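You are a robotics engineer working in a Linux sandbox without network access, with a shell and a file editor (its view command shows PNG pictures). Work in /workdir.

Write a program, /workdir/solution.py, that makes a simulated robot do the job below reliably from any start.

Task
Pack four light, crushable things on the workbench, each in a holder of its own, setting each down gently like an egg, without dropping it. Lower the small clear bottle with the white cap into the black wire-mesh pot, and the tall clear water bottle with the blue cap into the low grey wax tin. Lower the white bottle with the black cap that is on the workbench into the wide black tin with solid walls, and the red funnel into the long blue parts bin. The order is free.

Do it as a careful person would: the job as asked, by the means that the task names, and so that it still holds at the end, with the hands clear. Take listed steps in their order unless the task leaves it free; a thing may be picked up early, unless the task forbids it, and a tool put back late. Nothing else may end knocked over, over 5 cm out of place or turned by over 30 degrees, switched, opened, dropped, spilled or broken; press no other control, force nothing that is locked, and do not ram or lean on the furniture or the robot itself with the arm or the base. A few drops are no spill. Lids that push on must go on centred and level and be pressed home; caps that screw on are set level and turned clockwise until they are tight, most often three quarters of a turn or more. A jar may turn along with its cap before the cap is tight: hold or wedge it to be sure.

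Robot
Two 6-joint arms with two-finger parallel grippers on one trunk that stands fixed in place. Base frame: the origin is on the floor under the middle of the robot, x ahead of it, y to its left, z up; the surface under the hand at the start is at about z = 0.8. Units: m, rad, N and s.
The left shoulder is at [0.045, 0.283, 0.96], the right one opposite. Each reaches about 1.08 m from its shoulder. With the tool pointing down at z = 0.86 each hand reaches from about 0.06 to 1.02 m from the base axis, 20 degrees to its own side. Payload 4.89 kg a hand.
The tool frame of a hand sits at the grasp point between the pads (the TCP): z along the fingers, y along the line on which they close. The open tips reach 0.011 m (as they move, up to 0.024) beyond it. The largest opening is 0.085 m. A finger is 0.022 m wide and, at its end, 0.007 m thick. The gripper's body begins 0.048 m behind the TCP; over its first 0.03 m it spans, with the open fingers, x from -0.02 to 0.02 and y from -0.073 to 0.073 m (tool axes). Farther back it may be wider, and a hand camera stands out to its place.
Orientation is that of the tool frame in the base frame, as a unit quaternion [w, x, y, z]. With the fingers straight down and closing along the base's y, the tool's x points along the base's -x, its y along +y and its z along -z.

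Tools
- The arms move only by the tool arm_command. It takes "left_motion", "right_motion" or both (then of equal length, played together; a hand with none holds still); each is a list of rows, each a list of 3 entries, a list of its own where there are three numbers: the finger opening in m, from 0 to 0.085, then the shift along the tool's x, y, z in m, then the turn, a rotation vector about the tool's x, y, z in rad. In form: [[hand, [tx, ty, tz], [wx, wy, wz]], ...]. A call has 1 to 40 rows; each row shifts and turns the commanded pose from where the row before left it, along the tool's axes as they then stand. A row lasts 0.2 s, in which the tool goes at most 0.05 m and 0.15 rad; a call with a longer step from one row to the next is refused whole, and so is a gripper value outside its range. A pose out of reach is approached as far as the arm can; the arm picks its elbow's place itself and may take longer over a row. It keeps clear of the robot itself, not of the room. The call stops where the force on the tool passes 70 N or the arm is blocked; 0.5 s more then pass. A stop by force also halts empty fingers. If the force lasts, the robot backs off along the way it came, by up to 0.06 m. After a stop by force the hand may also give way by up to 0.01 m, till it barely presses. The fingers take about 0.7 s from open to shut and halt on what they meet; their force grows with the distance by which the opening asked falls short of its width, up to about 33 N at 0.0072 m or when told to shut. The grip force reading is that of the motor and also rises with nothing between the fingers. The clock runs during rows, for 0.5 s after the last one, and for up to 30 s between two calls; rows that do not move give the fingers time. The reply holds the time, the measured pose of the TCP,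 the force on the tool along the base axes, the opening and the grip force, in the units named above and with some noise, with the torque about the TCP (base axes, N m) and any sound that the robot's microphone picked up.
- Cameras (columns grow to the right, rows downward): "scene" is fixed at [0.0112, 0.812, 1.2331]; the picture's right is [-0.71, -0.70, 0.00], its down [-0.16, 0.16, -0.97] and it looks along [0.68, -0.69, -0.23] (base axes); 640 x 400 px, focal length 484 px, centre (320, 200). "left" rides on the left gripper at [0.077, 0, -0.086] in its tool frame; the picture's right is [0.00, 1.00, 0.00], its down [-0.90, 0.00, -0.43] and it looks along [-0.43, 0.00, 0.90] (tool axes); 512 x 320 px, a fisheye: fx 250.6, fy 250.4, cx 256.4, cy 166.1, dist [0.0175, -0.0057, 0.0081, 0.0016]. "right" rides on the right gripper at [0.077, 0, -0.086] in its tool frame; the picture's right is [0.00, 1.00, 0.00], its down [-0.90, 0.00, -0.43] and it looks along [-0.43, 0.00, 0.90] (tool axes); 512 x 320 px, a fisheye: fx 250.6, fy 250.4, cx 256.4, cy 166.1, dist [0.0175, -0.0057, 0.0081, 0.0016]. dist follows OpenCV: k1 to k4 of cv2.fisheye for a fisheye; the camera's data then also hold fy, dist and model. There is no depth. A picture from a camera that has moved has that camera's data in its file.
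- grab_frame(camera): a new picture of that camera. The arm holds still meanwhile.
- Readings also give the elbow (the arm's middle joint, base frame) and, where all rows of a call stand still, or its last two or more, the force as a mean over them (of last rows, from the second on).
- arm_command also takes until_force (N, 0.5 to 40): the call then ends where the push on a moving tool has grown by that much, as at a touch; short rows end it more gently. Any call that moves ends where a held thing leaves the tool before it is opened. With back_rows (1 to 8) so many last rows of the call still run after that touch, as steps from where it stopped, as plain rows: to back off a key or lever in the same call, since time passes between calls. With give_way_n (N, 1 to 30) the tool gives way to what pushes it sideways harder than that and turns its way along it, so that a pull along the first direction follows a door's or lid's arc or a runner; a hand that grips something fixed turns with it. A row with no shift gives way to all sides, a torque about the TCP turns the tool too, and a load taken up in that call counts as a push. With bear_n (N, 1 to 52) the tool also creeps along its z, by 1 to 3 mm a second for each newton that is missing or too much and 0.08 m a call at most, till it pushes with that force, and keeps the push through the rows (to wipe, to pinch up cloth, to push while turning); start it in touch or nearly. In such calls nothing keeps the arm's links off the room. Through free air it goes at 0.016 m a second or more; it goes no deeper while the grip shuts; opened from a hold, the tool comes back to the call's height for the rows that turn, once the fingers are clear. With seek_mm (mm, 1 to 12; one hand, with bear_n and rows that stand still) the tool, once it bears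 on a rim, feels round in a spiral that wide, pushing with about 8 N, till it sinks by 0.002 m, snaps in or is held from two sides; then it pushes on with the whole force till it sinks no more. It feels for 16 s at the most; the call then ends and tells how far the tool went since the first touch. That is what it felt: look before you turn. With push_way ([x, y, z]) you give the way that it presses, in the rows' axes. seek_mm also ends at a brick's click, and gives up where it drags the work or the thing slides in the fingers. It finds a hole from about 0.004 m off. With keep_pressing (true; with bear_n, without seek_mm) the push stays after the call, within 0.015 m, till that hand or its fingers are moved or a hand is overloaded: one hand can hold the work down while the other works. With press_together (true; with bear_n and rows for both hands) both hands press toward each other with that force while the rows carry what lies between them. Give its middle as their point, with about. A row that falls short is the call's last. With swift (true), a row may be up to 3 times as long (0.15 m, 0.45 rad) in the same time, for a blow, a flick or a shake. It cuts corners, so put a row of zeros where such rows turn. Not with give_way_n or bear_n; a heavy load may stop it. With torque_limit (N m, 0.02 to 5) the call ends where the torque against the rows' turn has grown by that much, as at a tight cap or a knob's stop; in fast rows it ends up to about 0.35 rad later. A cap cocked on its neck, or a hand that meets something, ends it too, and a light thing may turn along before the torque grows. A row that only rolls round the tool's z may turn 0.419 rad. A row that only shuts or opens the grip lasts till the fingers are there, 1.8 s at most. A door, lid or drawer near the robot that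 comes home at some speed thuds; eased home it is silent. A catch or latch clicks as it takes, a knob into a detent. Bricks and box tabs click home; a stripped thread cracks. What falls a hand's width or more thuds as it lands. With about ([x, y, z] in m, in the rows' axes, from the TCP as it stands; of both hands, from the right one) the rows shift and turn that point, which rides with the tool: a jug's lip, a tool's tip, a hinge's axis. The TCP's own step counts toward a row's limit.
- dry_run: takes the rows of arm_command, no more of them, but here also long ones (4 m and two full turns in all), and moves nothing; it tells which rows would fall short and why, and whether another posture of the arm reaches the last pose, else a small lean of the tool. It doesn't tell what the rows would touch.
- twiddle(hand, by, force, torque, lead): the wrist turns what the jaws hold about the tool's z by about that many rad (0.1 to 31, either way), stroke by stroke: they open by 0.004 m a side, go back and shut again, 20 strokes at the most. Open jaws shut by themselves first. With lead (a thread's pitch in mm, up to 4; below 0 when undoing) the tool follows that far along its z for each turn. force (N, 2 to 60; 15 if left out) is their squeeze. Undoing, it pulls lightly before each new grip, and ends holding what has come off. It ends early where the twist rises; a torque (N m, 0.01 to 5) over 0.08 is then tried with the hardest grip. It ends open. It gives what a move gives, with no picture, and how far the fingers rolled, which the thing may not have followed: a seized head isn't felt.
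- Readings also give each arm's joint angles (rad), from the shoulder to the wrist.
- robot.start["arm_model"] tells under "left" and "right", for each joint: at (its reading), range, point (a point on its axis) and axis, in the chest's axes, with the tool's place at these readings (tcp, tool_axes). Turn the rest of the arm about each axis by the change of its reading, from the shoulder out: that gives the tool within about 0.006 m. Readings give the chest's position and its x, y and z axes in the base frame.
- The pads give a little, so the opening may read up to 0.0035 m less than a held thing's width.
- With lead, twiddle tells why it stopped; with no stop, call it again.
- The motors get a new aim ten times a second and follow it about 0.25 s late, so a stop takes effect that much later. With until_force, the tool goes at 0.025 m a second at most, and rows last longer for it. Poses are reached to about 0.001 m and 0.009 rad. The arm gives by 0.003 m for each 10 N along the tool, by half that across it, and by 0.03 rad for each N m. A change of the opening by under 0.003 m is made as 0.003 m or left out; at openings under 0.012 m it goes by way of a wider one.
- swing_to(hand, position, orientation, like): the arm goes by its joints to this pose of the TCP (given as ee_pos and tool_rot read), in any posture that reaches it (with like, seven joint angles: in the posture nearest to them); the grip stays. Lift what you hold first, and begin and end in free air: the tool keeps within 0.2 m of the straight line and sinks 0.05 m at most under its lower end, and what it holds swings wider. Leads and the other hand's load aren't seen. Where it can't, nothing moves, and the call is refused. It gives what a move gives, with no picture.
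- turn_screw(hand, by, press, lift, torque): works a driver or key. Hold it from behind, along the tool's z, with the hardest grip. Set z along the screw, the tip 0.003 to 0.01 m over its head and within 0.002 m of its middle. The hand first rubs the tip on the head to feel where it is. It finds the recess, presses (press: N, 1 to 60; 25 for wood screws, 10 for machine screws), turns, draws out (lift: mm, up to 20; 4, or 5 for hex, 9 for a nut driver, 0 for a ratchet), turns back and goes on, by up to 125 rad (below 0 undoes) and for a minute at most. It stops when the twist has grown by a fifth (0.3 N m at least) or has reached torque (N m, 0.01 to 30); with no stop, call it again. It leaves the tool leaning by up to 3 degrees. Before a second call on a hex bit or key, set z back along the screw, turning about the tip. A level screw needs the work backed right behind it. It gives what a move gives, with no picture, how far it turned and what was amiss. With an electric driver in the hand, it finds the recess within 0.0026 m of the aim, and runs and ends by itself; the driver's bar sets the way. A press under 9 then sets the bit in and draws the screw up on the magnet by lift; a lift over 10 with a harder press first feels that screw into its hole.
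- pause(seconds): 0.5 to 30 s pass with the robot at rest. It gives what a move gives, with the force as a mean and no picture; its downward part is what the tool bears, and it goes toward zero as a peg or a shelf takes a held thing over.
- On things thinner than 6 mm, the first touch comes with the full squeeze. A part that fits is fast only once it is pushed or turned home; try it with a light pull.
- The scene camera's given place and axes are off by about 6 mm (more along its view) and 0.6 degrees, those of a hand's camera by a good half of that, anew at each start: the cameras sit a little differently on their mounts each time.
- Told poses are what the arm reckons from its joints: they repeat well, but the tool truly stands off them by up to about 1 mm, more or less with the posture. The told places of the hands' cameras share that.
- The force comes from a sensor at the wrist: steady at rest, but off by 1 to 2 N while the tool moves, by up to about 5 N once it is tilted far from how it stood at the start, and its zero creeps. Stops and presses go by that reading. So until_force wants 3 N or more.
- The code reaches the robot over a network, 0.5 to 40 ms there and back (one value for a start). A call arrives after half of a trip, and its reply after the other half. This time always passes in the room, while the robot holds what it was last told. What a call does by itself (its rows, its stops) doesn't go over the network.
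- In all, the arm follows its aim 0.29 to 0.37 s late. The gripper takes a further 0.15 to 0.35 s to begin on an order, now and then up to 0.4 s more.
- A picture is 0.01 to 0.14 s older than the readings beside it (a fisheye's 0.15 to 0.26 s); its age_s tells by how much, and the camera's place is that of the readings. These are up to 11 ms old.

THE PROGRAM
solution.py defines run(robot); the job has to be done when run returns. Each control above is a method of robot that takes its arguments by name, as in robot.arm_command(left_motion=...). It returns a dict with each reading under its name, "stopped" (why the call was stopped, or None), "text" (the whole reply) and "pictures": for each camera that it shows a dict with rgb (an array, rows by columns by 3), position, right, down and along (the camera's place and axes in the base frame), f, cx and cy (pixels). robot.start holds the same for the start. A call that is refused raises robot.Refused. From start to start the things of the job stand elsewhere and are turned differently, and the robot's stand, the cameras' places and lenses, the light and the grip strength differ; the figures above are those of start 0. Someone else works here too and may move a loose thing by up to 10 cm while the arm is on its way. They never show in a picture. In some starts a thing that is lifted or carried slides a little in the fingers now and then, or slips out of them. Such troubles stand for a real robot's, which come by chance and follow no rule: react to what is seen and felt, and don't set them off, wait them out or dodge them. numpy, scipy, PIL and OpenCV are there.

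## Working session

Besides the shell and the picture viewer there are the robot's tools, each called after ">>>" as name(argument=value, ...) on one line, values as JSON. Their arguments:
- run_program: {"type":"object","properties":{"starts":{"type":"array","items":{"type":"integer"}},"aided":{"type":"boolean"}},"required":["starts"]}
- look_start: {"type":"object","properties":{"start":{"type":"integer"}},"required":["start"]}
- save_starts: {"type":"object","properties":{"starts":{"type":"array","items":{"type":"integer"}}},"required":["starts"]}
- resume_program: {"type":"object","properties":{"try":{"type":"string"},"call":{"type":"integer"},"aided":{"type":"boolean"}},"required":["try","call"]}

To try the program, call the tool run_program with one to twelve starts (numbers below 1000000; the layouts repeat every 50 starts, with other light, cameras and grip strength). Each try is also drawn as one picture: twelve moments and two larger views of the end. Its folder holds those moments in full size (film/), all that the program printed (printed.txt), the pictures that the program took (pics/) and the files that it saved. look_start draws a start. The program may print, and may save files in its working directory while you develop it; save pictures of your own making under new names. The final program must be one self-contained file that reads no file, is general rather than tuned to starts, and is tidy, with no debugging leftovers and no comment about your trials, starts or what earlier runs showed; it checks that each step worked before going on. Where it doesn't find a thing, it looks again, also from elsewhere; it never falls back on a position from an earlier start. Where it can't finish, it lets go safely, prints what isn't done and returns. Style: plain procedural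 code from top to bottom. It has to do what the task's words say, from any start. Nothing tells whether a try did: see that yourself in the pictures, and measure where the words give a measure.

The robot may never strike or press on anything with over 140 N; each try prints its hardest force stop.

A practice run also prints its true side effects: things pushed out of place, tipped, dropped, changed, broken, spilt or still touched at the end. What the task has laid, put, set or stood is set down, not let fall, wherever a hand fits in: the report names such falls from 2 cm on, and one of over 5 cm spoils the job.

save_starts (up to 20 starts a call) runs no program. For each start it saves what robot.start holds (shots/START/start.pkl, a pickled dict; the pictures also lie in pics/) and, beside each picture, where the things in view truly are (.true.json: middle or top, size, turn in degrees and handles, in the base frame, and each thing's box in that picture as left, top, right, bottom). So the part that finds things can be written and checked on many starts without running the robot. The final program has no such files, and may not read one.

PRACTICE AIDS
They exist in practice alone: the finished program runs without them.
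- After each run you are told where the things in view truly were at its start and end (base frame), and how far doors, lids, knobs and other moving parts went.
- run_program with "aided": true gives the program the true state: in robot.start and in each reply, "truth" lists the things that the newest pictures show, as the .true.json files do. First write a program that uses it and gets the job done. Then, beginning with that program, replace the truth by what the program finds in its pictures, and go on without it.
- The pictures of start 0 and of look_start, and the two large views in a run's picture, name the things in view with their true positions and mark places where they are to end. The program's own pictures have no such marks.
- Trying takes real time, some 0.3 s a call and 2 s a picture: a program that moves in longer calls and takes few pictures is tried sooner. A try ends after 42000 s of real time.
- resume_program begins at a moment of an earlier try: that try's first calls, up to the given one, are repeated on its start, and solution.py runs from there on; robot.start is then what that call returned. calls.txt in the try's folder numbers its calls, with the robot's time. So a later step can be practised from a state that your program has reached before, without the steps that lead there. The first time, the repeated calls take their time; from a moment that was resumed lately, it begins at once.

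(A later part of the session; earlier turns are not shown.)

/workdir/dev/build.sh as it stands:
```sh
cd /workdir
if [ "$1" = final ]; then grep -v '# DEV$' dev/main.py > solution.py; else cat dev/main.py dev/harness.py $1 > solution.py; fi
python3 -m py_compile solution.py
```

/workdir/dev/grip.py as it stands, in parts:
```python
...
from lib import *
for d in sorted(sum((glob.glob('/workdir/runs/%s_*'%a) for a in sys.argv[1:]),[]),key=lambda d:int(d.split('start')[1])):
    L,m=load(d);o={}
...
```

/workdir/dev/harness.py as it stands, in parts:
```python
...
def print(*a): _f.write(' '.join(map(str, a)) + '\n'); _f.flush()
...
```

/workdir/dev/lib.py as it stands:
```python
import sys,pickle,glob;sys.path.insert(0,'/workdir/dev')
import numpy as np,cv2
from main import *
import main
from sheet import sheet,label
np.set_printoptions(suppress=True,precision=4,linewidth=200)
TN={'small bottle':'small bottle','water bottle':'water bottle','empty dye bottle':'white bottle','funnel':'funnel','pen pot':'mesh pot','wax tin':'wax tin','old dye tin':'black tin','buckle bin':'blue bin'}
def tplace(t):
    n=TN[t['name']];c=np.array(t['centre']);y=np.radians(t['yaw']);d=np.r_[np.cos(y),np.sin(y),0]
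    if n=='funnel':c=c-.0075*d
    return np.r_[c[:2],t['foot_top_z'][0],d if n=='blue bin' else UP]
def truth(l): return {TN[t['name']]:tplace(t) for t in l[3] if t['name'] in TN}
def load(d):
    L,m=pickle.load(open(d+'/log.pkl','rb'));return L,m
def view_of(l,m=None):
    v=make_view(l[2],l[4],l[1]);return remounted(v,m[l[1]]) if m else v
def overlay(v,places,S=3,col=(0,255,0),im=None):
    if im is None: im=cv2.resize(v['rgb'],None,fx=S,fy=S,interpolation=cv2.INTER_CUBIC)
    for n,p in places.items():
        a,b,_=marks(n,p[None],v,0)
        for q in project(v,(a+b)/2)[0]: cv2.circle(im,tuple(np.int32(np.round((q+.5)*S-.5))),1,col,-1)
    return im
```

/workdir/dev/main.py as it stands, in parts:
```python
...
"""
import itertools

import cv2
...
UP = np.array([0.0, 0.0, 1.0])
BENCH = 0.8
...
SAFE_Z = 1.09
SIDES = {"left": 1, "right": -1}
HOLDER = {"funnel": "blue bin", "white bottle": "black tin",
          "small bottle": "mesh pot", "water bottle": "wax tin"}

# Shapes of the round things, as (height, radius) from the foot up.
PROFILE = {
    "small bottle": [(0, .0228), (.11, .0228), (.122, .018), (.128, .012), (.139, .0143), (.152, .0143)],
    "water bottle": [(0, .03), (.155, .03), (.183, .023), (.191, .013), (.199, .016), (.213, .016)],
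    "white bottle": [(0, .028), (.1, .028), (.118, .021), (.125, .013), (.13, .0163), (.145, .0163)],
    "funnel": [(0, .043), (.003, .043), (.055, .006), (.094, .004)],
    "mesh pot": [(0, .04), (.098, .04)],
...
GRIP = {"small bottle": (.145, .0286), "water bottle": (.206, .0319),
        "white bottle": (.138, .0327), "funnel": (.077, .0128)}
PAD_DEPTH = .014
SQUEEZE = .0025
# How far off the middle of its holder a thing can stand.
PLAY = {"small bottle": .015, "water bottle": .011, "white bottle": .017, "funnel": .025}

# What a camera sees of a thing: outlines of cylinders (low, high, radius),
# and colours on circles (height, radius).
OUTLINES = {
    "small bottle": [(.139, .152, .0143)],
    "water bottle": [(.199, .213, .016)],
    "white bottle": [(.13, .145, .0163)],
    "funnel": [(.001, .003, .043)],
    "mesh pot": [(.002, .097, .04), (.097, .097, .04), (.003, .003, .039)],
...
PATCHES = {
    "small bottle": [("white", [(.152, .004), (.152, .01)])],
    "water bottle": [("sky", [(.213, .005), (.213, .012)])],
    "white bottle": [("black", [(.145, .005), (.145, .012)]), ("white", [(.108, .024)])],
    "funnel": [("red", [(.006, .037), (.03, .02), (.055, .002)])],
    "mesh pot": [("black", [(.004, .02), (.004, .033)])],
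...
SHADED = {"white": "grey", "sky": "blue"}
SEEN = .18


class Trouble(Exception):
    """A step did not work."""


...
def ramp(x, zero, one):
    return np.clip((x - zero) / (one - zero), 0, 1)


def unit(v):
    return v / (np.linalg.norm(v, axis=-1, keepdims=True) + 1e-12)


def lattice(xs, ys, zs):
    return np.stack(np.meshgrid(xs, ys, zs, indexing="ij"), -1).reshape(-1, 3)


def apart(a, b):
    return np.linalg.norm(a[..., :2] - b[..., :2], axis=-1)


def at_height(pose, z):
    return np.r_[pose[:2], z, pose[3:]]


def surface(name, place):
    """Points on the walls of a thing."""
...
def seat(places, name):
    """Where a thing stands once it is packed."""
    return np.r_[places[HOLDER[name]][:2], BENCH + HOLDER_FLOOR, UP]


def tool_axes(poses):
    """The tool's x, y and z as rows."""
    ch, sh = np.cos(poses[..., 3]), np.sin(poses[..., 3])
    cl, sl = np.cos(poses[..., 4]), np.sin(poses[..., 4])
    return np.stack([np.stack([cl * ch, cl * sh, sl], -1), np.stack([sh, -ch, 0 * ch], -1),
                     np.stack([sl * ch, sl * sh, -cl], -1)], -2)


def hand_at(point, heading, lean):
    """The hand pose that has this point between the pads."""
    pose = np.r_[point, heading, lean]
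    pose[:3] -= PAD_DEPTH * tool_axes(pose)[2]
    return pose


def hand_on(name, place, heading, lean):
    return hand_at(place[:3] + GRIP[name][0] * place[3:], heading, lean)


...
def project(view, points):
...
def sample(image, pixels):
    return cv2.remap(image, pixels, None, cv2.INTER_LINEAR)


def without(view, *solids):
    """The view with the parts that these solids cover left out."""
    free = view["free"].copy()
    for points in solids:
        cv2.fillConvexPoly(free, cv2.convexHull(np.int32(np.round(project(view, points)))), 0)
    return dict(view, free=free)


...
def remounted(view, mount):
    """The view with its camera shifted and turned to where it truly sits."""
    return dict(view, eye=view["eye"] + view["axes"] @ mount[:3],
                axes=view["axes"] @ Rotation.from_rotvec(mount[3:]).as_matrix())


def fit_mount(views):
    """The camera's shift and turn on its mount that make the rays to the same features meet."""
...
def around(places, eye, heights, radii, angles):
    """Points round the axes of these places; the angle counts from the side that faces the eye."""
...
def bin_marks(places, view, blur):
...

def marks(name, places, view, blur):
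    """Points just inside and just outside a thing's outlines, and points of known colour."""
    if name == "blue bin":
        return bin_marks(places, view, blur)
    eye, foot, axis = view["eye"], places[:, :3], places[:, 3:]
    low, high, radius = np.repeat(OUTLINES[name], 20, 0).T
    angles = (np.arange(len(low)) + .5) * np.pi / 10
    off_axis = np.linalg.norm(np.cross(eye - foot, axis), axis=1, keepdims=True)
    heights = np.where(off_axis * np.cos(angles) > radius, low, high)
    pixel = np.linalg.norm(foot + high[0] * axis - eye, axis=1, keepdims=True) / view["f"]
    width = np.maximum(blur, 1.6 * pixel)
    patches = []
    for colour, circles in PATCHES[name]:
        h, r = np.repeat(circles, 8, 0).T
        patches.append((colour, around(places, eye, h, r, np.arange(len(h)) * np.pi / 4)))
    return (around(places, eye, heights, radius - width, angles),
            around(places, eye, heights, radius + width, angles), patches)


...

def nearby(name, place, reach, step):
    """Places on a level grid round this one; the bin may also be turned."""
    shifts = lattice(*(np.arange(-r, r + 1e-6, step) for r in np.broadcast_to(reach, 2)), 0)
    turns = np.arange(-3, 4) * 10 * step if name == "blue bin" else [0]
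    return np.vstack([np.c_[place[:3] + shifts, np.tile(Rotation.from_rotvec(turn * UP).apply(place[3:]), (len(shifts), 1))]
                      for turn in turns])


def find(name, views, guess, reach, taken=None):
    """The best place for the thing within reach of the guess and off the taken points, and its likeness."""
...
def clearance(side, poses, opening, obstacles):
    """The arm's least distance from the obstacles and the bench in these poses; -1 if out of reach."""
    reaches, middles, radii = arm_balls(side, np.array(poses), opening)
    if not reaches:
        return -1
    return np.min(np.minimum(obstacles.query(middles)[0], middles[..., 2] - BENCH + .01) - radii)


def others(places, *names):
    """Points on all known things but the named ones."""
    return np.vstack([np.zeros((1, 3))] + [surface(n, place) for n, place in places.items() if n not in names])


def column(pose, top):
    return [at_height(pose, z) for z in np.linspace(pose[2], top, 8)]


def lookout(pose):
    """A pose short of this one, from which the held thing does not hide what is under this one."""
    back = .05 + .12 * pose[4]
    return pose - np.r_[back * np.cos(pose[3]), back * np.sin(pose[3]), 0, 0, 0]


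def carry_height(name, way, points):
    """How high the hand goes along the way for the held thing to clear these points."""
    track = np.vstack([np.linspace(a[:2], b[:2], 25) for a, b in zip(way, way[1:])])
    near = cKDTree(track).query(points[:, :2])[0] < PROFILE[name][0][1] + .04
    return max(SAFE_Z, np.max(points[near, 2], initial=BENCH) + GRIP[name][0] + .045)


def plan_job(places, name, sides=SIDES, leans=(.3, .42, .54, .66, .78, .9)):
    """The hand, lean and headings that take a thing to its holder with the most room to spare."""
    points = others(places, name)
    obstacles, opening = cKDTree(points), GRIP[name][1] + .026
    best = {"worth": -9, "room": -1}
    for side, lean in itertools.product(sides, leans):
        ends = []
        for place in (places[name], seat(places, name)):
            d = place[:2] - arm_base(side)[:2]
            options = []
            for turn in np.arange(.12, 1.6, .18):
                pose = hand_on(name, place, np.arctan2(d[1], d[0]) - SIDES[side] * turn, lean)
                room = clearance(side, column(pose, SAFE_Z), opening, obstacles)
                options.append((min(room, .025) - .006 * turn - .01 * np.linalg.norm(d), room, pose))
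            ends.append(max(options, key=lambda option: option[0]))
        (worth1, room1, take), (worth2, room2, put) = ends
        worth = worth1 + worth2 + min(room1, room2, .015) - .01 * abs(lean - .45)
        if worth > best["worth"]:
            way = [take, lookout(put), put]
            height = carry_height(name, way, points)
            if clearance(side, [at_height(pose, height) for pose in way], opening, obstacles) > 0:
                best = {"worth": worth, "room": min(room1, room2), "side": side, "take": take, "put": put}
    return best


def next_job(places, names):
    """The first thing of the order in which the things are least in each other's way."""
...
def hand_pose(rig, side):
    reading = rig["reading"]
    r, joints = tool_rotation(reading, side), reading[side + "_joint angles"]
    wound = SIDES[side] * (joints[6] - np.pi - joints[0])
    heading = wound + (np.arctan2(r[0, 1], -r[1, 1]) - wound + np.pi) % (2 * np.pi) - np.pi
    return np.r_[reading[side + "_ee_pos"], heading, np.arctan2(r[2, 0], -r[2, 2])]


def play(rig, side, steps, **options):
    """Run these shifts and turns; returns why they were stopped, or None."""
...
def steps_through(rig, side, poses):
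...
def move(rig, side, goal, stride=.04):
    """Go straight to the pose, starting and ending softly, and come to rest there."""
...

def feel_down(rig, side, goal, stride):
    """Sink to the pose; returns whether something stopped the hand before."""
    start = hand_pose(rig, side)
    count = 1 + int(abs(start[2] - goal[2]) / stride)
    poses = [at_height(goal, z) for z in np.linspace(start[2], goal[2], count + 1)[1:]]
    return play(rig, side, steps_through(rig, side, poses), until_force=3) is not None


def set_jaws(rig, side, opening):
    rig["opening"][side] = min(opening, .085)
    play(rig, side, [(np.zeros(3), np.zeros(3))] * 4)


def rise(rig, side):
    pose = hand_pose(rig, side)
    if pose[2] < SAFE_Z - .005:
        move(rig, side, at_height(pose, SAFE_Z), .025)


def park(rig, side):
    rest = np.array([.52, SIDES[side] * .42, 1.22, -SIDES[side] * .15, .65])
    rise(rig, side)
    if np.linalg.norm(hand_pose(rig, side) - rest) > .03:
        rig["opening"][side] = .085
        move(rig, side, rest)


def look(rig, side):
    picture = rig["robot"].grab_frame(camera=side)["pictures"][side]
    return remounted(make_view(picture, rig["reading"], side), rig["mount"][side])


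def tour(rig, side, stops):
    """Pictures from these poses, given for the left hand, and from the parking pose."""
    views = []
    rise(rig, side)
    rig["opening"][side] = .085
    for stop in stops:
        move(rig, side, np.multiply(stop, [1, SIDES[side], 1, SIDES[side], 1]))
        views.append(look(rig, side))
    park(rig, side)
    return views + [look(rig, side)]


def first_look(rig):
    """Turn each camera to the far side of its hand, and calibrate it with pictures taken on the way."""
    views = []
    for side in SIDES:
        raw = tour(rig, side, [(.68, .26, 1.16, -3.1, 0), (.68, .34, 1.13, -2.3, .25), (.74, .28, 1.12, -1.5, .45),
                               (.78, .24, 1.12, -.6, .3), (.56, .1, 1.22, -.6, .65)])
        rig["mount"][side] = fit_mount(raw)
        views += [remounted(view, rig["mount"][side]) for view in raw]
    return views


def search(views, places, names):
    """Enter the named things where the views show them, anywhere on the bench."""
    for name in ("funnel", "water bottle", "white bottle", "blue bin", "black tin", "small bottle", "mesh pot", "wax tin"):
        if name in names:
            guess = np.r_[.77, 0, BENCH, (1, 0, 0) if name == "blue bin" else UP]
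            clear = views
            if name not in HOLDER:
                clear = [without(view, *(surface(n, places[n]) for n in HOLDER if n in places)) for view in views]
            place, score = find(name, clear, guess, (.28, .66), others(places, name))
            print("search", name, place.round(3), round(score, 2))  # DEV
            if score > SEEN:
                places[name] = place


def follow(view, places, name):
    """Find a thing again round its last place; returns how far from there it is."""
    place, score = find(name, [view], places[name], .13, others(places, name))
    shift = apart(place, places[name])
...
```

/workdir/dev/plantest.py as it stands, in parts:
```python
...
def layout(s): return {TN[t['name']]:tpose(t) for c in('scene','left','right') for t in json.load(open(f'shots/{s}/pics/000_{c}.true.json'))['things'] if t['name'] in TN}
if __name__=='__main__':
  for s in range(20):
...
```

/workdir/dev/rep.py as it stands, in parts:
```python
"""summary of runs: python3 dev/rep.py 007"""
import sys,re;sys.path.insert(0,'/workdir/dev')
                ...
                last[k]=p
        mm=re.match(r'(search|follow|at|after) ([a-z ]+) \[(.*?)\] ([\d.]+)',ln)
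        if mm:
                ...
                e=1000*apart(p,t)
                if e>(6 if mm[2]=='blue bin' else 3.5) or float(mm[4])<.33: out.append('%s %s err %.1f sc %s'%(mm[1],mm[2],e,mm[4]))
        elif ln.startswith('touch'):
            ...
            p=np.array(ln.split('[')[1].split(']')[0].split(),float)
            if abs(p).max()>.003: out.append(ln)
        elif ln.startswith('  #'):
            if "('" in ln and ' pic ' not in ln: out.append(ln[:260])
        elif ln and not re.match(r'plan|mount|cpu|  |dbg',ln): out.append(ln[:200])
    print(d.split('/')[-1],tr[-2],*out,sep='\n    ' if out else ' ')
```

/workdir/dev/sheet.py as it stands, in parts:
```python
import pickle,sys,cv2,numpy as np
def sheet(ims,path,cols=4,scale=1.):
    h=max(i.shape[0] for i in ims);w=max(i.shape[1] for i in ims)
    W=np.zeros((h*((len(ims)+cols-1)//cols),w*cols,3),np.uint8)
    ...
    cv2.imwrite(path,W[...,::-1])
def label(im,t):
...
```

```bash
cd /workdir && cat > dev/scores.py <<'E'
import sys;sys.path.insert(0,'/workdir/dev')
from lib import *
from multiprocessing import Pool
cv2.setNumThreads(1)
def both(n,views,guess,reach,T):
    oth=others(T,n,*( [k for k in HOLDER if HOLDER[k]==n]+[HOLDER.get(n)]))
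    p,s=find(n,views,guess,reach,oth)
    blob=T[n][:3]+lattice(np.arange(-.03,.031,.005),np.arange(-.03,.031,.005),0)
    q,f=find(n,views,guess,reach,np.vstack([oth,blob])) if reach!=.01 else (p,0)
    if apart(q,T[n])<.01:f=0
    return s,f,1000*apart(p,T[n])
def one(d):
    L,m=load(d);out=[];T={}
    for l in L[::-1]: T.update(truth(l))
    T0=dict(T)
    for l in L:
        T.update(truth(l));w,n=l[0]
        if not n or 'tour' in w: continue
        v=view_of(l,m);ph=w.split('/')[-2] if 'look' in w else w
        if 'carry' in w:
            out.append((('held',n),both(n,[v],T[n],.01,T),d))
            h=HOLDER[n];k='lookout' if apart(T[n],T[h])>.03 else 'over'
            out.append(((k,h),both(h,[without(v,surface(n,T[n]))],T[h],.13,{a:b for a,b in T.items() if a!=n}),d))
        else: out.append(((ph,n),both(n,[v],T[n],.01 if 'grasp' in w else .13,T),d))
    for k,sel,TT in (('first',[l for l in L if 'first_look' in l[0][0]],T0),('last',L[-4:],T)):
        if 'tour' not in sel[0][0][0]: continue
        V=[view_of(l,m) for l in sel]
        for n in TT:
            C=V if n in HOLDER else [without(v,*(surface(a,TT[a]) for a in HOLDER)) for v in V]
            out.append(((k,n),both(n,C,np.r_[.77,0,BENCH,(1,0,0) if n=='blue bin' else UP],(.28,.66),TT),d))
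    return out
if __name__=='__main__':
    R={}
    for o in Pool(2).map(one,sorted(sum((glob.glob('/workdir/runs/%s_*'%a) for a in sys.argv[1:]),[]))):
        for k,x,d in o: R.setdefault(k,[]).append((*x,d))
    for k in sorted(R):
        a=np.array([x[:3] for x in R[k]]);nm=lambda i:R[k][i][3].split('/')[-1].replace('start','')
        print('%-9s %-13s n%3d true min %.2f (%s) med %.2f | false max %.2f (%s) | err max %.1f (%s)'%(*k,len(a),a[:,0].min(),nm(a[:,0].argmin()),np.median(a[:,0]),a[:,1].max(),nm(a[:,1].argmax()),a[:,2].max(),nm(a[:,2].argmax())))
E
time OMP_NUM_THREADS=1 OPENBLAS_NUM_THREADS=1 python3 dev/scores.py 007
```

```text
approach  funnel        n 22 true min 0.74 (007_15) med 0.86 | false max 0.03 (007_17) | err max 2.7 (007_14)
approach  small bottle  n 20 true min 0.44 (007_15) med 0.77 | false max 0.28 (007_12) | err max 2.2 (007_12)
approach  water bottle  n 20 true min 0.66 (007_16) med 0.91 | false max 0.28 (007_12) | err max 2.3 (007_12)
approach  white bottle  n 20 true min 0.52 (007_12) med 0.65 | false max 0.10 (007_52) | err max 1.5 (007_19)
first     black tin     n 10 true min 0.67 (007_17) med 0.71 | false max 0.14 (007_18) | err max 4.4 (007_14)
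first     blue bin      n 10 true min 0.65 (007_12) med 0.68 | false max 0.32 (007_16) | err max 5.0 (007_12)
first     funnel        n 10 true min 0.78 (007_14) med 0.85 | false max 0.13 (007_12) | err max 1.6 (007_52)
first     mesh pot      n 10 true min 0.59 (007_18) med 0.66 | false max 0.30 (007_15) | err max 2.6 (007_14)
first     small bottle  n 10 true min 0.49 (007_52) med 0.54 | false max 0.23 (007_18) | err max 1.4 (007_12)
first     water bottle  n 10 true min 0.64 (007_14) med 0.76 | false max 0.16 (007_15) | err max 2.1 (007_51)
first     wax tin       n 10 true min 0.39 (007_16) med 0.43 | false max 0.16 (007_15) | err max 2.9 (007_12)
first     white bottle  n 10 true min 0.42 (007_50) med 0.49 | false max 0.08 (007_52) | err max 2.0 (007_14)
grasp     funnel        n 10 true min 0.77 (007_16) med 0.83 | false max 0.00 (007_12) | err max 2.8 (007_12)
grasp     small bottle  n 10 true min 0.50 (007_17) med 0.62 | false max 0.00 (007_12) | err max 1.9 (007_12)
grasp     water bottle  n 10 true min 0.90 (007_17) med 0.96 | false max 0.00 (007_12) | err max 1.9 (007_12)
grasp     white bottle  n 10 true min 0.51 (007_17) med 0.78 | false max 0.00 (007_12) | err max 1.3 (007_17)
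held      funnel        n 20 true min 0.66 (007_12) med 0.76 | false max 0.00 (007_12) | err max 2.2 (007_12)
held      small bottle  n 20 true min 0.39 (007_12) med 0.58 | false max 0.00 (007_12) | err max 20.9 (007_15)
held      water bottle  n 20 true min 0.80 (007_12) med 0.95 | false max 0.00 (007_12) | err max 3.9 (007_51)
held      white bottle  n 20 true min 0.77 (007_15) med 0.86 | false max 0.00 (007_12) | err max 2.2 (007_16)
last      black tin     n 10 true min 0.61 (007_17) med 0.66 | false max 0.19 (007_12) | err max 5.1 (007_14)
last      blue bin      n 10 true min 0.53 (007_12) med 0.58 | false max 0.28 (007_19) | err max 6.3 (007_50)
last      funnel        n 10 true min 0.09 (007_14) med 0.14 | false max 0.07 (007_12) | err max 3.7 (007_18)
last      mesh pot      n 10 true min 0.62 (007_50) med 0.70 | false max 0.21 (007_16) | err max 3.8 (007_14)
last      small bottle  n 10 true min 0.47 (007_14) med 0.53 | false max 0.36 (007_50) | err max 6.3 (007_14)
last      water bottle  n 10 true min 0.55 (007_14) med 0.64 | false max 0.42 (007_17) | err max 4.1 (007_14)
last      wax tin       n 10 true min 0.28 (007_18) med 0.33 | false max 0.21 (007_14) | err max 2.1 (007_14)
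last      white bottle  n 10 true min 0.25 (007_17) med 0.28 | false max 0.15 (007_51) | err max 7.8 (007_14)
lookout   black tin     n 10 true min 0.82 (007_18) med 0.85 | false max 0.07 (007_18) | err max 2.3 (007_14)
lookout   blue bin      n 10 true min 0.80 (007_12) med 0.97 | false max 0.38 (007_15) | err max 5.6 (007_12)
lookout   mesh pot      n 10 true min 0.58 (007_12) med 0.70 | false max 0.17 (007_18) | err max 2.2 (007_14)
lookout   wax tin       n 10 true min 0.53 (007_19) med 0.68 | false max 0.11 (007_16) | err max 2.8 (007_50)
over      black tin     n 10 true min 0.50 (007_14) med 0.56 | false max 0.06 (007_17) | err max 3.0 (007_14)
over      blue bin      n 10 true min 0.86 (007_14) med 0.97 | false max 0.33 (007_16) | err max 6.1 (007_12)
over      mesh pot      n 10 true min 0.18 (007_14) med 0.26 | false max 0.18 (007_50) | err max 7.3 (007_52)
over      wax tin       n 10 true min 0.04 (007_52) med 0.11 | false max 0.19 (007_16) | err max 126.5 (007_50)
set_down  funnel        n 10 true min 0.49 (007_12) med 0.51 | false max 0.03 (007_18) | err max 4.5 (007_17)
set_down  small bottle  n 10 true min 0.71 (007_17) med 0.77 | false max 0.44 (007_18) | err max 2.7 (007_12)
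set_down  water bottle  n 10 true min 0.72 (007_12) med 0.85 | false max 0.33 (007_51) | err max 2.4 (007_12)
set_down  white bottle  n 10 true min 0.51 (007_19) med 0.57 | false max 0.07 (007_51) | err max 1.5 (007_52)
real	4m59.276s
user	8m5.510s
sys	0m6.464s
```

```bash
cd /workdir && cp dev/main.py dev/main_v1.py && python3 - <<'E'
s=open('dev/main.py').read()
def rep(old,new):
    global s
    assert s.count(old)==1,old
    s=s.replace(old,new)
def between(a,b,new):
    global s
    i=s.index(a);j=s.index(b,i) if b else len(s)
    s=s[:i]+new+s[j:]
rep('SEEN = .18\n','''# The likeness from which a thing counts as seen, and as seen beyond doubt.
SEEN = .25
SURE = .5
''')
rep('''

class Trouble(''','''
# Poses to look from, given for the left hand. The first tour also turns the camera round.
FIRST_TOUR = [(.68, .26, 1.16, -3.1, 0), (.68, .34, 1.13, -2.3, .25), (.74, .28, 1.12, -1.5, .45),
              (.78, .24, 1.12, -.6, .3), (.56, .1, 1.22, -.6, .65)]
LATER_TOURS = [[(.78, .36, 1.12, -.3, .4), (.78, .08, 1.12, -.7, .4)],
               [(.66, .5, 1.12, -.7, .4), (.62, .25, 1.12, -.5, .4), (.64, .02, 1.12, -.8, .4)]]
REST = (.52, .42, 1.22, -.15, .65)
TRIES = 4


class Trouble(''')
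between('def marks(','def nearby(','''def outlines(cylinders, places, view, blur):
    """Points just inside and just outside the outlines of these cylinders."""
    eye, foot, axis = view["eye"], places[:, :3], places[:, 3:]
    low, high, radius = np.repeat(cylinders, 20, 0).T
    angles = (np.arange(len(low)) + .5) * np.pi / 10
    off_axis = np.linalg.norm(np.cross(eye - foot, axis), axis=1, keepdims=True)
    heights = np.where(off_axis * np.cos(angles) > radius, low, high)
    pixel = np.linalg.norm(foot + high[0] * axis - eye, axis=1, keepdims=True) / view["f"]
    width = np.maximum(blur, 1.6 * pixel)
    return [around(places, eye, heights, radius + w, angles) for w in (-width, width)]


def marks(name, places, view, blur):
    """Points just inside and just outside a thing's outlines, and points of known colour."""
    if name == "blue bin":
        return bin_marks(places, view, blur)
    patches = []
    for colour, circles in PATCHES[name]:
        h, r = np.repeat(circles, 8, 0).T
        patches.append((colour, around(places, view["eye"], h, r, np.arange(len(h)) * np.pi / 4)))
    return *outlines(OUTLINES[name], places, view, blur), patches


def edges(view, inner, outer, exact=True):
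    """How much an edge runs between each two points, and whether the view shows both."""
    a, b = project(view, inner), project(view, outer)
    contrast = np.sum((sample(view["tone"], a) - sample(view["tone"], b)) ** 2, -1)
    edge = contrast / (contrast + .2 ** 2)
    if exact:
        dx, dy = np.moveaxis(unit(b - a), -1, 0)
        cos, sin = np.moveaxis(sample(view["grain"], (a + b) / 2), -1, 0)
        edge *= ramp(cos * (dx * dx - dy * dy) + sin * 2 * dx * dy, .3, .85)
    return edge, sample(view["free"], a) * sample(view["free"], b) > .99


def likeness(name, places, views, blur, exact=True):
    """From 0 to 1, how much the views look as if the thing were at each of these places."""
    sums = counts = nearest = 0
    for view in views:
        inner, outer, patches = marks(name, places, view, blur)
        terms = [edges(view, inner, outer, exact)]
        for colour, points in patches:
            pixels = project(view, points)
            value = sample(view[colour], pixels)
            if colour in SHADED:
                shade = ramp(np.linalg.norm(points - view["eye"], axis=-1), .26, .16)
                value = np.maximum(value, shade * sample(view[SHADED[colour]], pixels))
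            terms.append((value, sample(view["free"], pixels) > .99))
        weight = np.linalg.norm(places[:, :3] - view["eye"], axis=1) ** -3
        sums = sums + weight * np.array([(value * shown).mean(1) for value, shown in terms])
        counts = counts + weight * np.array([shown.mean(1) for _, shown in terms])
        nearest = np.maximum(nearest, weight)
    return np.prod(sums / np.maximum(counts, .55 * nearest), 0)


''')
open('dev/main.py','w').write(s)
E
cat > dev/held.py <<'E'
import sys;sys.path.insert(0,'/workdir/dev')
from lib import *
def fit(name,view,here):
    ahead=np.r_[np.cos(here[3]),np.sin(here[3]),0]
    G=lattice(np.arange(-.012,.0121,.001),np.arange(-.002,.0141,.002),np.arange(-.3,.301,.02))
    out,down,swing=G.T[...,None]
    axis=np.cos(swing)*UP-np.sin(swing)*ahead
    P=np.c_[here[:3]+PAD_DEPTH*tool_axes(here)[2]+out*ahead-down*UP-GRIP[name][0]*axis,axis]
    e,sh=edges(view,*outlines([(0,*PROFILE[name][1])],P,view,.001))
    body=(e*sh).sum(1)/np.maximum(sh.sum(1),8)
    cap=likeness(name,P,[view],.001);s=cap*body
    w=np.maximum(s-.85*s.max(),0);nom=(abs(G)<[.0025,.0025,.03]).all(1)
    return w@G/w.sum()*[1000,1000,57.3],s.max(),s[nom].max()/s.max(),body[s.argmax()]
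if __name__=='__main__':
  np.set_printoptions(precision=1)
  for n in HOLDER:
    for d in sorted(sum((glob.glob('/workdir/runs/%s_*'%a) for a in sys.argv[1:]),[])):
        L,m=load(d)
        o=[]
        for l in L:
            if 'carry' in l[0][0] and l[0][1]==n:
                h=hand_pose({'reading':l[4]},l[1]);o.append('%s s%.2f nom %.2f body %.2f'%fit(n,view_of(l,m),h))
        if o:print(n[:5],d[-2:],'l%.2f'%h[4],' | '.join(o))
E
time python3 dev/held.py 006 007
```

```text
funne 10 l0.30 [ 5.5 -1.3 -4.4] s0.76 nom 0.93 body 0.94 | [ 5.5 -0.1 -4.9] s0.80 nom 0.95 body 0.93
funne t8 l0.30 [ 8.   1.3 -5.1] s0.70 nom 0.91 body 0.88 | [ 6.8  2.4 -4.6] s0.76 nom 0.94 body 0.91
funne 12 l0.30 [ 6.7  3.  -5.3] s0.60 nom 0.95 body 0.86 | [ 8.2  2.4 -6.3] s0.72 nom 0.87 body 0.89
funne 14 l0.30 [ 4.6  1.6 -2.8] s0.77 nom 1.00 body 0.92 | [1.  2.  0.3] s0.72 nom 0.94 body 0.89
funne 15 l0.30 [ 3.7 -0.8 -2.7] s0.63 nom 0.93 body 0.84 | [ 7.8 -0.4 -6. ] s0.81 nom 0.89 body 0.94
funne 16 l0.30 [10.1  0.6 -8. ] s0.69 nom 0.74 body 0.90 | [10.3 -0.5 -7.9] s0.74 nom 0.68 body 0.91
funne 17 l0.30 [ 7.   0.2 -5. ] s0.62 nom 0.90 body 0.84 | [ 2.2  2.3 -2.3] s0.66 nom 0.98 body 0.86
funne 18 l0.30 [ 4.2  2.5 -2.7] s0.67 nom 0.95 body 0.83 | [ 3.8  0.2 -2. ] s0.72 nom 1.00 body 0.88
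funne 19 l0.30 [ 2.  -0.5 -1.5] s0.76 nom 1.00 body 0.94 | [ 2.6 -0.3 -2.2] s0.84 nom 1.00 body 0.97
funne 50 l0.31 [ 1.3 -0.6 -0.8] s0.65 nom 0.96 body 0.89 | [ 2.  -1.3 -1.5] s0.72 nom 0.96 body 0.90
funne 51 l0.30 [ 4.4  1.4 -2.6] s0.76 nom 0.89 body 0.91 | [ 2.7  0.8 -1.7] s0.74 nom 0.99 body 0.90
funne 52 l0.30 [ 9.3 -1.1 -6. ] s0.70 nom 0.91 body 0.93 | [ 6.7 -0.3 -4.8] s0.72 nom 0.96 body 0.90
white 10 l0.42 [ 0.6 -1.4 -4.3] s0.36 nom 0.98 body 0.42 | [ 0.7 -1.1  0.8] s0.53 nom 1.00 body 0.62
white t8 l0.42 [ 1.5 -2.  -1. ] s0.43 nom 1.00 body 0.50 | [ 1.5 -1.3 -0.4] s0.68 nom 1.00 body 0.76
white 12 l0.42 [ 1.7 -1.6 -1.3] s0.60 nom 1.00 body 0.70 | [ 1.4 -1.4 -0.9] s0.77 nom 0.98 body 0.90
white 14 l0.42 [ 1.3 -1.  -0. ] s0.42 nom 1.00 body 0.53 | [ 0.7 -0.3  0.4] s0.70 nom 1.00 body 0.81
white 15 l0.43 [-3.1  9.5 -8.3] s0.42 nom 0.71 body 0.50 | [-1.   3.9  1. ] s0.55 nom 0.96 body 0.63
white 16 l0.42 [ 0.6 -1.3 -1.4] s0.43 nom 1.00 body 0.54 | [ 0.5 -0.6 -0.3] s0.66 nom 1.00 body 0.79
white 17 l0.42 [ 0.4 -1.6 -0.9] s0.42 nom 1.00 body 0.52 | [ 0.3  0.7 -0.1] s0.56 nom 1.00 body 0.66
white 18 l0.42 [ 0.2  0.5 -0.3] s0.39 nom 1.00 body 0.47 | [-0.   1.2  0.6] s0.57 nom 0.98 body 0.72
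white 19 l0.42 [ 1.2 -0.8 -1.1] s0.45 nom 1.00 body 0.55 | [ 1.   0.2 -0.1] s0.67 nom 0.98 body 0.85
white 50 l0.42 [ 0.9 -1.5 -1. ] s0.48 nom 1.00 body 0.58 | [ 0.9  0.4 -0.4] s0.65 nom 1.00 body 0.74
white 51 l0.42 [ 0.6 -1.3 -1. ] s0.35 nom 1.00 body 0.47 | [0.  0.  0.5] s0.52 nom 1.00 body 0.66
white 52 l0.42 [ 0.9 -1.4 -1.7] s0.45 nom 1.00 body 0.58 | [ 0.8  0.6 -0.3] s0.65 nom 1.00 body 0.78
small 10 l0.42 [  0.8  -0.8 -10.3] s0.27 nom 0.48 body 0.46 | [-1.8  5.5  1.2] s0.22 nom 1.00 body 0.46
small t8 l0.42 [-0.3  1.7 -7.1] s0.31 nom 0.53 body 0.47 | [-0.4  2.5 -7.1] s0.25 nom 0.60 body 0.47
small 12 l0.42 [-1.5  6.2 -9.3] s0.21 nom 0.48 body 0.30 | [-2.2  6.3 -8.8] s0.25 nom 0.22 body 0.34
small 14 l0.42 [ 0.3  0.1 -6.6] s0.27 nom 0.59 body 0.44 | [-0.7  2.2 -6. ] s0.29 nom 0.70 body 0.44
small 15 l0.42 [ -0.8   2.2 -11.1] s0.35 nom 0.32 body 0.50 | [11.2  8.2  1.4] s0.26 nom 0.58 body 0.60
small 16 l0.42 [-1.3  3.5 -8.1] s0.35 nom 0.38 body 0.48 | [ 4.5  3.7 -3.8] s0.22 nom 0.63 body 0.59
small 17 l0.42 [-1.8  6.3 -7.5] s0.31 nom 0.45 body 0.47 | [ 7.7  5.4 -1.3] s0.24 nom 0.57 body 0.55
small 18 l0.42 [-0.3  5.6 -6.8] s0.23 nom 0.71 body 0.40 | [ 1.3 -0.8 -3.2] s0.18 nom 1.00 body 0.35
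small 19 l0.42 [-0.5  4.7 -7.3] s0.30 nom 0.60 body 0.46 | [-0.7  3.5 -6.6] s0.26 nom 0.59 body 0.41
small 50 l0.42 [ 0.7 -1.4 -6.8] s0.35 nom 0.35 body 0.55 | [ 0.1  0.  -6.6] s0.35 nom 0.58 body 0.50
small 51 l0.42 [-0.5  5.4 -8.5] s0.26 nom 0.44 body 0.39 | [ 1.5  0.4 -7.8] s0.19 nom 0.71 body 0.40
small 52 l0.42 [-1.2  5.2 -6.9] s0.24 nom 0.82 body 0.41 | [ 1.3 -0.8 -6.8] s0.22 nom 0.74 body 0.40
water t8 l0.66 [ 0.   5.5 -2.8] s0.58 nom 0.95 body 0.70 | [ 0.1  2.1 -0.9] s0.66 nom 1.00 body 0.71
water 12 l0.42 [-2.2 11.8 -8.6] s0.57 nom 0.76 body 0.63 | [-0.6  6.7 -6.9] s0.50 nom 0.66 body 0.58
water 14 l0.42 [-0.8  5.9 -5.7] s0.52 nom 0.86 body 0.55 | [ 0.1  3.3 -5.9] s0.53 nom 0.79 body 0.59
water 15 l0.42 [ 0.3  0.9 -4.7] s0.48 nom 1.00 body 0.51 | [-0.2  1.6 -0.8] s0.49 nom 0.83 body 0.51
water 16 l0.42 [ 0.7 -0.5 -4.7] s0.48 nom 0.95 body 0.50 | [0.2 2.4 0.8] s0.45 nom 1.00 body 0.53
water 17 l0.66 [ 1.   8.  -2.3] s0.68 nom 0.71 body 0.73 | [ 0.9  7.4 -2.8] s0.64 nom 0.88 body 0.69
water 18 l0.42 [-1.9  8.5 -8.1] s0.48 nom 0.83 body 0.53 | [-1.2  5.4 -2.6] s0.42 nom 0.72 body 0.47
water 19 l0.42 [-1.   7.8 -5.7] s0.52 nom 0.77 body 0.58 | [-0.6  5.   1.1] s0.53 nom 0.84 body 0.56
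water 50 l0.42 [ 0.2  2.7 -2.4] s0.48 nom 1.00 body 0.50 | [0.4 0.3 1.8] s0.51 nom 1.00 body 0.54
water 51 l0.42 [ -1.1   7.8 -10.9] s0.50 nom 0.85 body 0.53 | [-0.3  6.9 -6.2] s0.52 nom 0.91 body 0.54
water 52 l0.42 [-0.3  2.7 -7.9] s0.48 nom 0.95 body 0.49 | [0.7 0.6 1. ] s0.48 nom 0.88 body 0.50
real	0m9.037s
user	0m9.061s
sys	0m0.752s
```

```bash
cd /workdir && cat > dev/held.py <<'E'
import sys;sys.path.insert(0,'/workdir/dev')
from lib import *
def fit(name,view,here):
    ahead=np.r_[np.cos(here[3]),np.sin(here[3]),0]
    G=lattice(np.arange(-.012,.0121,.001),(-.001,0,.001),np.arange(-.012,.0021,.002))
    P=np.c_[here[:3]+PAD_DEPTH*tool_axes(here)[2]+G@[ahead,np.cross(UP,ahead),UP]-GRIP[name][0]*UP,0*G+UP]
    s=likeness(name,P,[view],.001)
    w=np.maximum(s-.85*s.max(),0);nom=(abs(G)<[.0025,.0025,.1]).all(1)
    return w@G/w.sum()*1000,s.max(),s[nom].max()/s.max()
if __name__=='__main__':
  np.set_printoptions(precision=1)
  for n in HOLDER:
    o=[]
    for d in sorted(sum((glob.glob('/workdir/runs/%s_*'%a) for a in sys.argv[1:]),[])):
        L,m=load(d)
        for l in L:
            if 'carry' in l[0][0] and l[0][1]==n:
                h=hand_pose({'reading':l[4]},l[1]);g,a,b=fit(n,view_of(l,m),h);o.append('%.0f,%.0f s%.2f n%.2f'%(g[0],g[2],a,b));break
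    print(n[:5],' | '.join(o))
E
python3 dev/held.py 006 007
```

```text
funne -0,-0 s0.76 n1.00 | 1,-2 s0.74 n0.99 | 0,-4 s0.67 n1.00 | 1,-1 s0.81 n1.00 | 1,-2 s0.79 n1.00 | 0,-1 s0.69 n1.00 | -0,-2 s0.70 n1.00 | 1,-2 s0.78 n1.00 | 0,-0 s0.79 n1.00 | 1,-0 s0.72 n1.00 | 1,-2 s0.75 n1.00 | 2,-0 s0.73 n1.00
white -0,-1 s0.87 n1.00 | 0,-3 s0.87 n1.00 | 1,-3 s0.91 n1.00 | 1,-1 s0.89 n1.00 | -2,-6 s0.87 n1.00 | -0,-2 s0.85 n1.00 | -1,-2 s0.87 n1.00 | -1,-3 s0.85 n1.00 | 0,-3 s0.89 n1.00 | 0,-1 s0.84 n1.00 | -1,-2 s0.83 n1.00 | 0,-2 s0.79 n1.00
small -1,-4 s0.64 n1.00 | -1,-4 s0.70 n1.00 | -2,-8 s0.73 n1.00 | -0,-3 s0.60 n1.00 | -2,-7 s0.70 n1.00 | -1,-5 s0.72 n1.00 | -3,-10 s0.75 n0.90 | -1,-8 s0.66 n1.00 | -2,-9 s0.73 n0.97 | 0,-2 s0.71 n1.00 | -0,-5 s0.67 n1.00 | -0,-4 s0.70 n1.00
water 0,-4 s0.95 n1.00 | -1,-7 s0.98 n1.00 | -0,-4 s0.96 n1.00 | -1,-5 s0.97 n1.00 | -1,-5 s0.96 n1.00 | 2,-5 s0.91 n1.00 | -1,-6 s0.97 n1.00 | -1,-6 s0.98 n1.00 | -0,-4 s0.97 n1.00 | 0,-5 s0.97 n1.00 | -0,-3 s0.97 n1.00
```

```bash
cd /workdir && grep -h -o -i ".\{80\}left the tool.\{60\}" -r runs/*/trace.txt runs/*/calls.txt runs/*/printed.txt 2>/dev/null | head -3; grep -h -i "left the" runs/*/trace.txt runs/*/calls.txt runs/*/printed.txt | cut -c1-250 | head -3;  python3 - <<'E'
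s=open('dev/main.py').read()
def rep(old,new):
    global s
    assert s.count(old)==1,old
    s=s.replace(old,new)
def between(a,b,new):
    global s
    i=s.index(a);j=s.index(b,i) if b else len(s)
    s=s[:i]+new+s[j:]
rep('import itertools\n','import contextlib\nimport itertools\n')
rep('''          "small bottle": "mesh pot", "water bottle": "wax tin"}
''','''          "small bottle": "mesh pot", "water bottle": "wax tin"}
# All things of the job, the easiest to recognise first.
THINGS = ("funnel", "water bottle", "white bottle", "blue bin", "black tin", "small bottle", "mesh pot", "wax tin")
''')
rep('''def tool_axes(poses):''','''def packed(places, name):
    holder = HOLDER[name]
    return name in places and holder in places and apart(places[name], places[holder]) < PLAY[name] + .008


def tool_axes(poses):''')
between('def feel_down(','def set_jaws(','''def feel_down(rig, side, goal, stride):
    """Sink to the pose, or to a touch; one well above the pose has to be felt twice."""
    felt = np.inf
    for _ in range(6):
        top = hand_pose(rig, side)[2]
        poses = [at_height(goal, z) for z in np.linspace(top, goal[2], 2 + int(abs(top - goal[2]) / stride))[1:]]
        play(rig, side, steps_through(rig, side, poses), until_force=3)
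        pose = hand_pose(rig, side)
        if pose[2] < goal[2] + .002 + slack or abs(pose[2] - felt) < .002:
            return
        felt, stride = pose[2], .001
        move(rig, side, at_height(pose, felt + .005))


'''.replace('goal, stride):','goal, stride, slack=0):'))
between('def park(','def look(','''def mirrored(pose, side):
    return np.multiply(pose, [1, SIDES[side], 1, SIDES[side], 1])


def park(rig, side):
    rise(rig, side)
    if np.linalg.norm(hand_pose(rig, side) - mirrored(REST, side)) > .03:
        rig["opening"][side] = .085
        move(rig, side, mirrored(REST, side))


''')
between('def tour(',None,'''def tour(rig, side, stops):
    """Views from these poses and from the parking pose."""
    views = []
    rise(rig, side)
    rig["opening"][side] = .085
    for stop in [*stops, REST]:
        move(rig, side, mirrored(stop, side))
        views.append(look(rig, side))
    return views


def first_look(rig):
    """Views of the whole bench, with which each hand's camera is also calibrated."""
    views = []
    for side in SIDES:
        raw = tour(rig, side, FIRST_TOUR)
        rig["mount"][side] = fit_mount(raw)
        views += [remounted(view, rig["mount"][side]) for view in raw]
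    print("mount", {k: (v * 1000).round(1) for k, v in rig["mount"].items()})  # DEV
    return views


def locate(name, views, places, guess, reach):
    """Find a thing where no other one stands; a holder is judged by the parts that nothing hides."""
    if name in HOLDER:
        return find(name, views, guess, reach, others(places, name))
    loads = [n for n in HOLDER if n in places]
    views = [without(view, *(surface(n, places[n]) for n in loads)) for view in views]
    return find(name, views, guess, reach, others(places, name, *(n for n in loads if HOLDER[n] == name)))


def search(views, places):
    """Keep the places that the views bear out, and search the whole bench for the other things."""
    for name in THINGS:
        if name in places:  # DEV
            print("confirm", name, *(lambda p, s: (p.round(3), round(s, 2)))(*locate(name, views, places, places[name], 0)))  # DEV
        if name in places and locate(name, views, places, places[name], 0)[1] < SEEN * .8:
            del places[name]
    for name in THINGS:
        if name not in places:
            middle = np.r_[.77, 0, BENCH, (1, 0, 0) if name == "blue bin" else UP]
            place, score = locate(name, views, places, middle, (.28, .66))
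            print("search", name, place.round(3), round(score, 2))  # DEV
            if score > SEEN:
                places[name] = place


def survey(rig, places):
    """Look over the bench again, and once more from elsewhere if something is missing."""
    for side in SIDES:
        park(rig, side)
    for stops in LATER_TOURS:
        search([view for side in SIDES for view in tour(rig, side, stops)], places)
        if len(places) == len(THINGS):
            return


def follow(view, places, name):
    """Find a thing again round its last place; returns whether it has been moved."""
    place, score = locate(name, [view], places, places[name], .13)
    shift = apart(place, places.pop(name))
    print("follow", name, place.round(4), round(score, 2), "shift", shift.round(4))  # DEV
    if score < SEEN:
        raise Trouble(f"the {name} is not where it was")
    places[name] = place
    return shift > .008


def notice(view, places):
    """Enter the new places of things that the view shows to have been moved; returns whether there are any."""
    moved = False
    loose = [n for pair in HOLDER.items() if not packed(places, pair[0]) for n in pair if n in places]
    for name in loose:
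        place, score = locate(name, [view], places, places[name], .11)
        if apart(place, places[name]) > .02 and score > .35:  # DEV
            print("notice", name, place.round(4), round(score, 2), locate(name, [view], places, places[name], 0))  # DEV
        if (apart(place, places[name]) > .02 and score > SURE
                and locate(name, [view], places, places[name], 0)[1] < SEEN):
            places[name], moved = place, True
    return moved


# ---------------------------------------------------------------- packing

def holds(rig, side):
    reading = rig["reading"]
    return reading[side + "_grip_force"] > 1 or reading[side + "_opening"] > rig["opening"][side] + .002


def keep_hold(rig, side):
    """Check the grip, and firm it up if it is slack."""
    reading = rig["reading"]
    if (holds(rig, side) and reading[side + "_grip_force"] < 4
            and reading[side + "_opening"] < rig["opening"][side] + .004):
        set_jaws(rig, side, rig["opening"][side] - .0031)
    if not holds(rig, side):
        raise Trouble("it is not in the fingers")


def approach(rig, places, name, side, take):
    """Bring the open jaws just over a thing; returns whether everything still stands as planned."""
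    park(rig, "left" if side == "right" else "right")
    rise(rig, side)
    rig["opening"][side] = GRIP[name][1] + GAP
    move(rig, side, at_height(take, max(SAFE_Z, take[2] + .1)))
    view = look(rig, side)
    if follow(view, places, name) | notice(view, places):
        return False
    move(rig, side, at_height(hand_on(name, places[name], *take[3:]), take[2] + .05), .025)
    view = look(rig, side)
    return not follow(view, places, name) | notice(view, places)


def grasp(rig, places, name, side, take):
    take, width = hand_on(name, places[name], *take[3:]), GRIP[name][1]
    feel_down(rig, side, take, .005)
    if hand_pose(rig, side)[2] > take[2] + .004:
        raise Trouble("the fingers met something on the way down")
    place, score = find(name, [look(rig, side)], places[name], .015)
    print("at", name, place.round(4), round(score, 2))  # DEV
    if score < SEEN * .8 or apart(place, places[name]) > .005:
        raise Trouble("it is not between the fingers")
    set_jaws(rig, side, width + .005)
    set_jaws(rig, side, width - SQUEEZE)
    if rig["reading"][side + "_opening"] > width + .004:
        raise Trouble("the fingers closed on something wider")
    keep_hold(rig, side)


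def hanging(rig, side, name, view):
    """The place of the held thing, and how far it has slid forward in the fingers."""
    pose = hand_pose(rig, side)
    foot = pose[:3] + PAD_DEPTH * tool_axes(pose)[2] - GRIP[name][0] * UP
    slides = lattice(np.linspace(-.012, .012, 25), (-.001, 0, .001), np.linspace(-.012, .002, 8))
    places = np.c_[foot + slides @ [ahead(pose), np.cross(UP, ahead(pose)), UP], np.tile(UP, (len(slides), 1))]
    scores = likeness(name, places, [view], .001)
    print("held", name, slides[np.argmax(scores)] * [1, 1, 0], round(scores.max(), 2), round(scores[abs(slides[:, 0]) < .0025].max() / scores.max(), 2))  # DEV
    if scores.max() < SURE or scores[abs(slides[:, 0]) < .0025].max() > .8 * scores.max():
        return np.r_[foot, UP], 0
    weights = np.maximum(scores - .85 * scores.max(), 0)
    return np.average(places, 0, weights), np.average(slides[:, 0], 0, weights)


def bring_over(rig, places, name, side, *way):
    """Lift the held thing clear of all that stands along the way, and bring it over the first pose of that."""
    here = hand_pose(rig, side)
    height = max(here[2], carry_height(name, [here, *way], others(places)))
    for pose in (at_height(here, height), at_height(way[0], height)):
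        if np.linalg.norm(pose - here) > .003:
            move(rig, side, pose, .025)
            keep_hold(rig, side)


def carry(rig, places, name, side, put):
    """Bring the held thing over its holder; returns the hand pose that stands it on the holder's floor."""
    for _ in range(TRIES):
        put = hand_on(name, seat(places, name), *put[3:])
        if clearance(side, column(put, SAFE_Z), GRIP[name][1] + GAP, cKDTree(others(places))) < LEAST_ROOM:
            raise Trouble("the hand has no room at the holder")
        bring_over(rig, places, name, side, lookout(put), put)
        view = look(rig, side)
        held, slide = hanging(rig, side, name, view)
        view = without(view, surface(name, held))
        if follow(view, places, HOLDER[name]) | notice(view, places):
            continue
        put = hand_on(name, seat(places, name), *put[3:])
        put[:3] -= slide * ahead(put)
        bring_over(rig, places, name, side, put)
        view = look(rig, side)
        if not notice(without(view, surface(name, hanging(rig, side, name, view)[0])), places):
            return put
    raise Trouble(f"the {HOLDER[name]} does not stand still")


def set_down(rig, side, put):
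    """Lower the held thing, slowly at the end, till it is felt to stand."""
    feel_down(rig, side, at_height(put, put[2] + .016), .005)
    keep_hold(rig, side)
    if hand_pose(rig, side)[2] > put[2] + .02:
        raise Trouble("it met something on the way down")
    feel_down(rig, side, at_height(put, put[2] - .008), .001, slack=.008)
    print("touch", (hand_pose(rig, side) - put).round(4))  # DEV


def deliver(rig, places, name, side, put):
    """Stand the held thing in its holder or, failing that, back on the bench."""
    take = hand_pose(rig, side)
    del places[name]
    try:
        set_down(rig, side, carry(rig, places, name, side, put))
    except Trouble:
        if holds(rig, side):
            with contextlib.suppress(Trouble):
                bring_over(rig, places, name, side, take)
            set_down(rig, side, at_height(hand_pose(rig, side), take[2]))
        raise


def let_go(rig, side, name):
    for opening in (GRIP[name][1] + .005, GRIP[name][1] + GAP):
        if opening > rig["opening"][side]:
            set_jaws(rig, side, opening)
    pose = hand_pose(rig, side)
    move(rig, side, at_height(pose, max(SAFE_Z, pose[2] + .07)), .025)


def pack(rig, places, name):
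    """Put a thing into its holder; if something was moved meanwhile, only its new place is noted."""
    plan = plan_job(places, name)
    print("plan", name, plan)  # DEV
    if plan["room"] < LEAST_ROOM:
        raise Trouble("no hand has room for it")
    side = plan["side"]
    if not approach(rig, places, name, side, plan["take"]):
        return
    try:
        grasp(rig, places, name, side, plan["take"])
        deliver(rig, places, name, side, plan["put"])
    finally:
        let_go(rig, side, name)
    places[name] = seat(places, name)
    follow(look(rig, side), places, name)
    if not packed(places, name):
        raise Trouble("it is not seen in its holder")


def open_jobs(places, tries):
    return [name for name, holder in HOLDER.items()
            if name in places and holder in places and not packed(places, name) and tries[name] < TRIES]


def run(robot):
    rig = {"robot": robot, "reading": robot.start, "opening": dict.fromkeys(SIDES, .085),
           "mount": {side: np.zeros(6) for side in SIDES}}
    places, tries = {}, dict.fromkeys(HOLDER, 0)
    try:
        search(first_look(rig), places)
        if len(places) < len(THINGS):
            survey(rig, places)
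        while open_jobs(places, tries):
            name = next_job(places, open_jobs(places, tries))
            tries[name] += 1
            try:
                pack(rig, places, name)
            except Trouble as trouble:
                print(f"Trouble with the {name}: {trouble}.")
                survey(rig, places)
            else:
                if not open_jobs(places, tries):
                    survey(rig, places)
    except Trouble as trouble:
        print(f"Stopped: {trouble}.")
    for name, holder in HOLDER.items():
        if packed(places, name):
            print(f"Done: the {name} stands in the {holder}.")
        else:
            print(f"NOT done: the {name} is not seen in the {holder}.")
''')
rep('TRIES = 4\n','TRIES = 6\n')
rep('PAD_DEPTH = .014\nSQUEEZE = .0025\n','''PAD_DEPTH = .014
# How much wider and narrower than that part the jaws are when open and when gripping.
GAP = .026
SQUEEZE = .0025
LEAST_ROOM = 0
''')
rep('GRIP[name][1] + .026\n','GRIP[name][1] + GAP\n')
rep('''def hand_at(''','''def ahead(pose):
    return np.array([np.cos(pose[3]), np.sin(pose[3]), 0])


def hand_at(''')
rep('''    back = .05 + .12 * pose[4]
    return pose - np.r_[back * np.cos(pose[3]), back * np.sin(pose[3]), 0, 0, 0]
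''','''    return pose - np.r_[(.05 + .12 * pose[4]) * ahead(pose), 0, 0]
''')
rep('min(opening, .085)','np.clip(opening, 0, .085)')
open('dev/main.py','w').write(s)
r=open('dev/rep.py').read()
r=r.replace('(search|follow|at|after)','(search|follow|at|confirm)').replace("plan|mount|cpu|  |dbg","plan|mount|cpu|  |dbg|Done").replace("e>(6 if mm[2]=='blue bin' else 3.5)","e>(7 if mm[2]=='blue bin' or mm[1]=='confirm' else 5)").replace("if abs(p).max()>.003:","if float(w[-1])<.88 or float(w[-2])<.5:")
open('dev/rep.py','w').write(r)
E
sh dev/build.sh
```

```text
close left t 53.6 stop stopped in row 3 (left hand): the held thing left the tool; the commanded pose is now the measured one err [ 0.0003 -0.0003  0.0005  0.0006 -0.0066] F [0.5, 0.5, 1.0] T [-0.12, 0.0, -0.03] op 0.034 0.0346 0.9 [] [('left_mean fo
```

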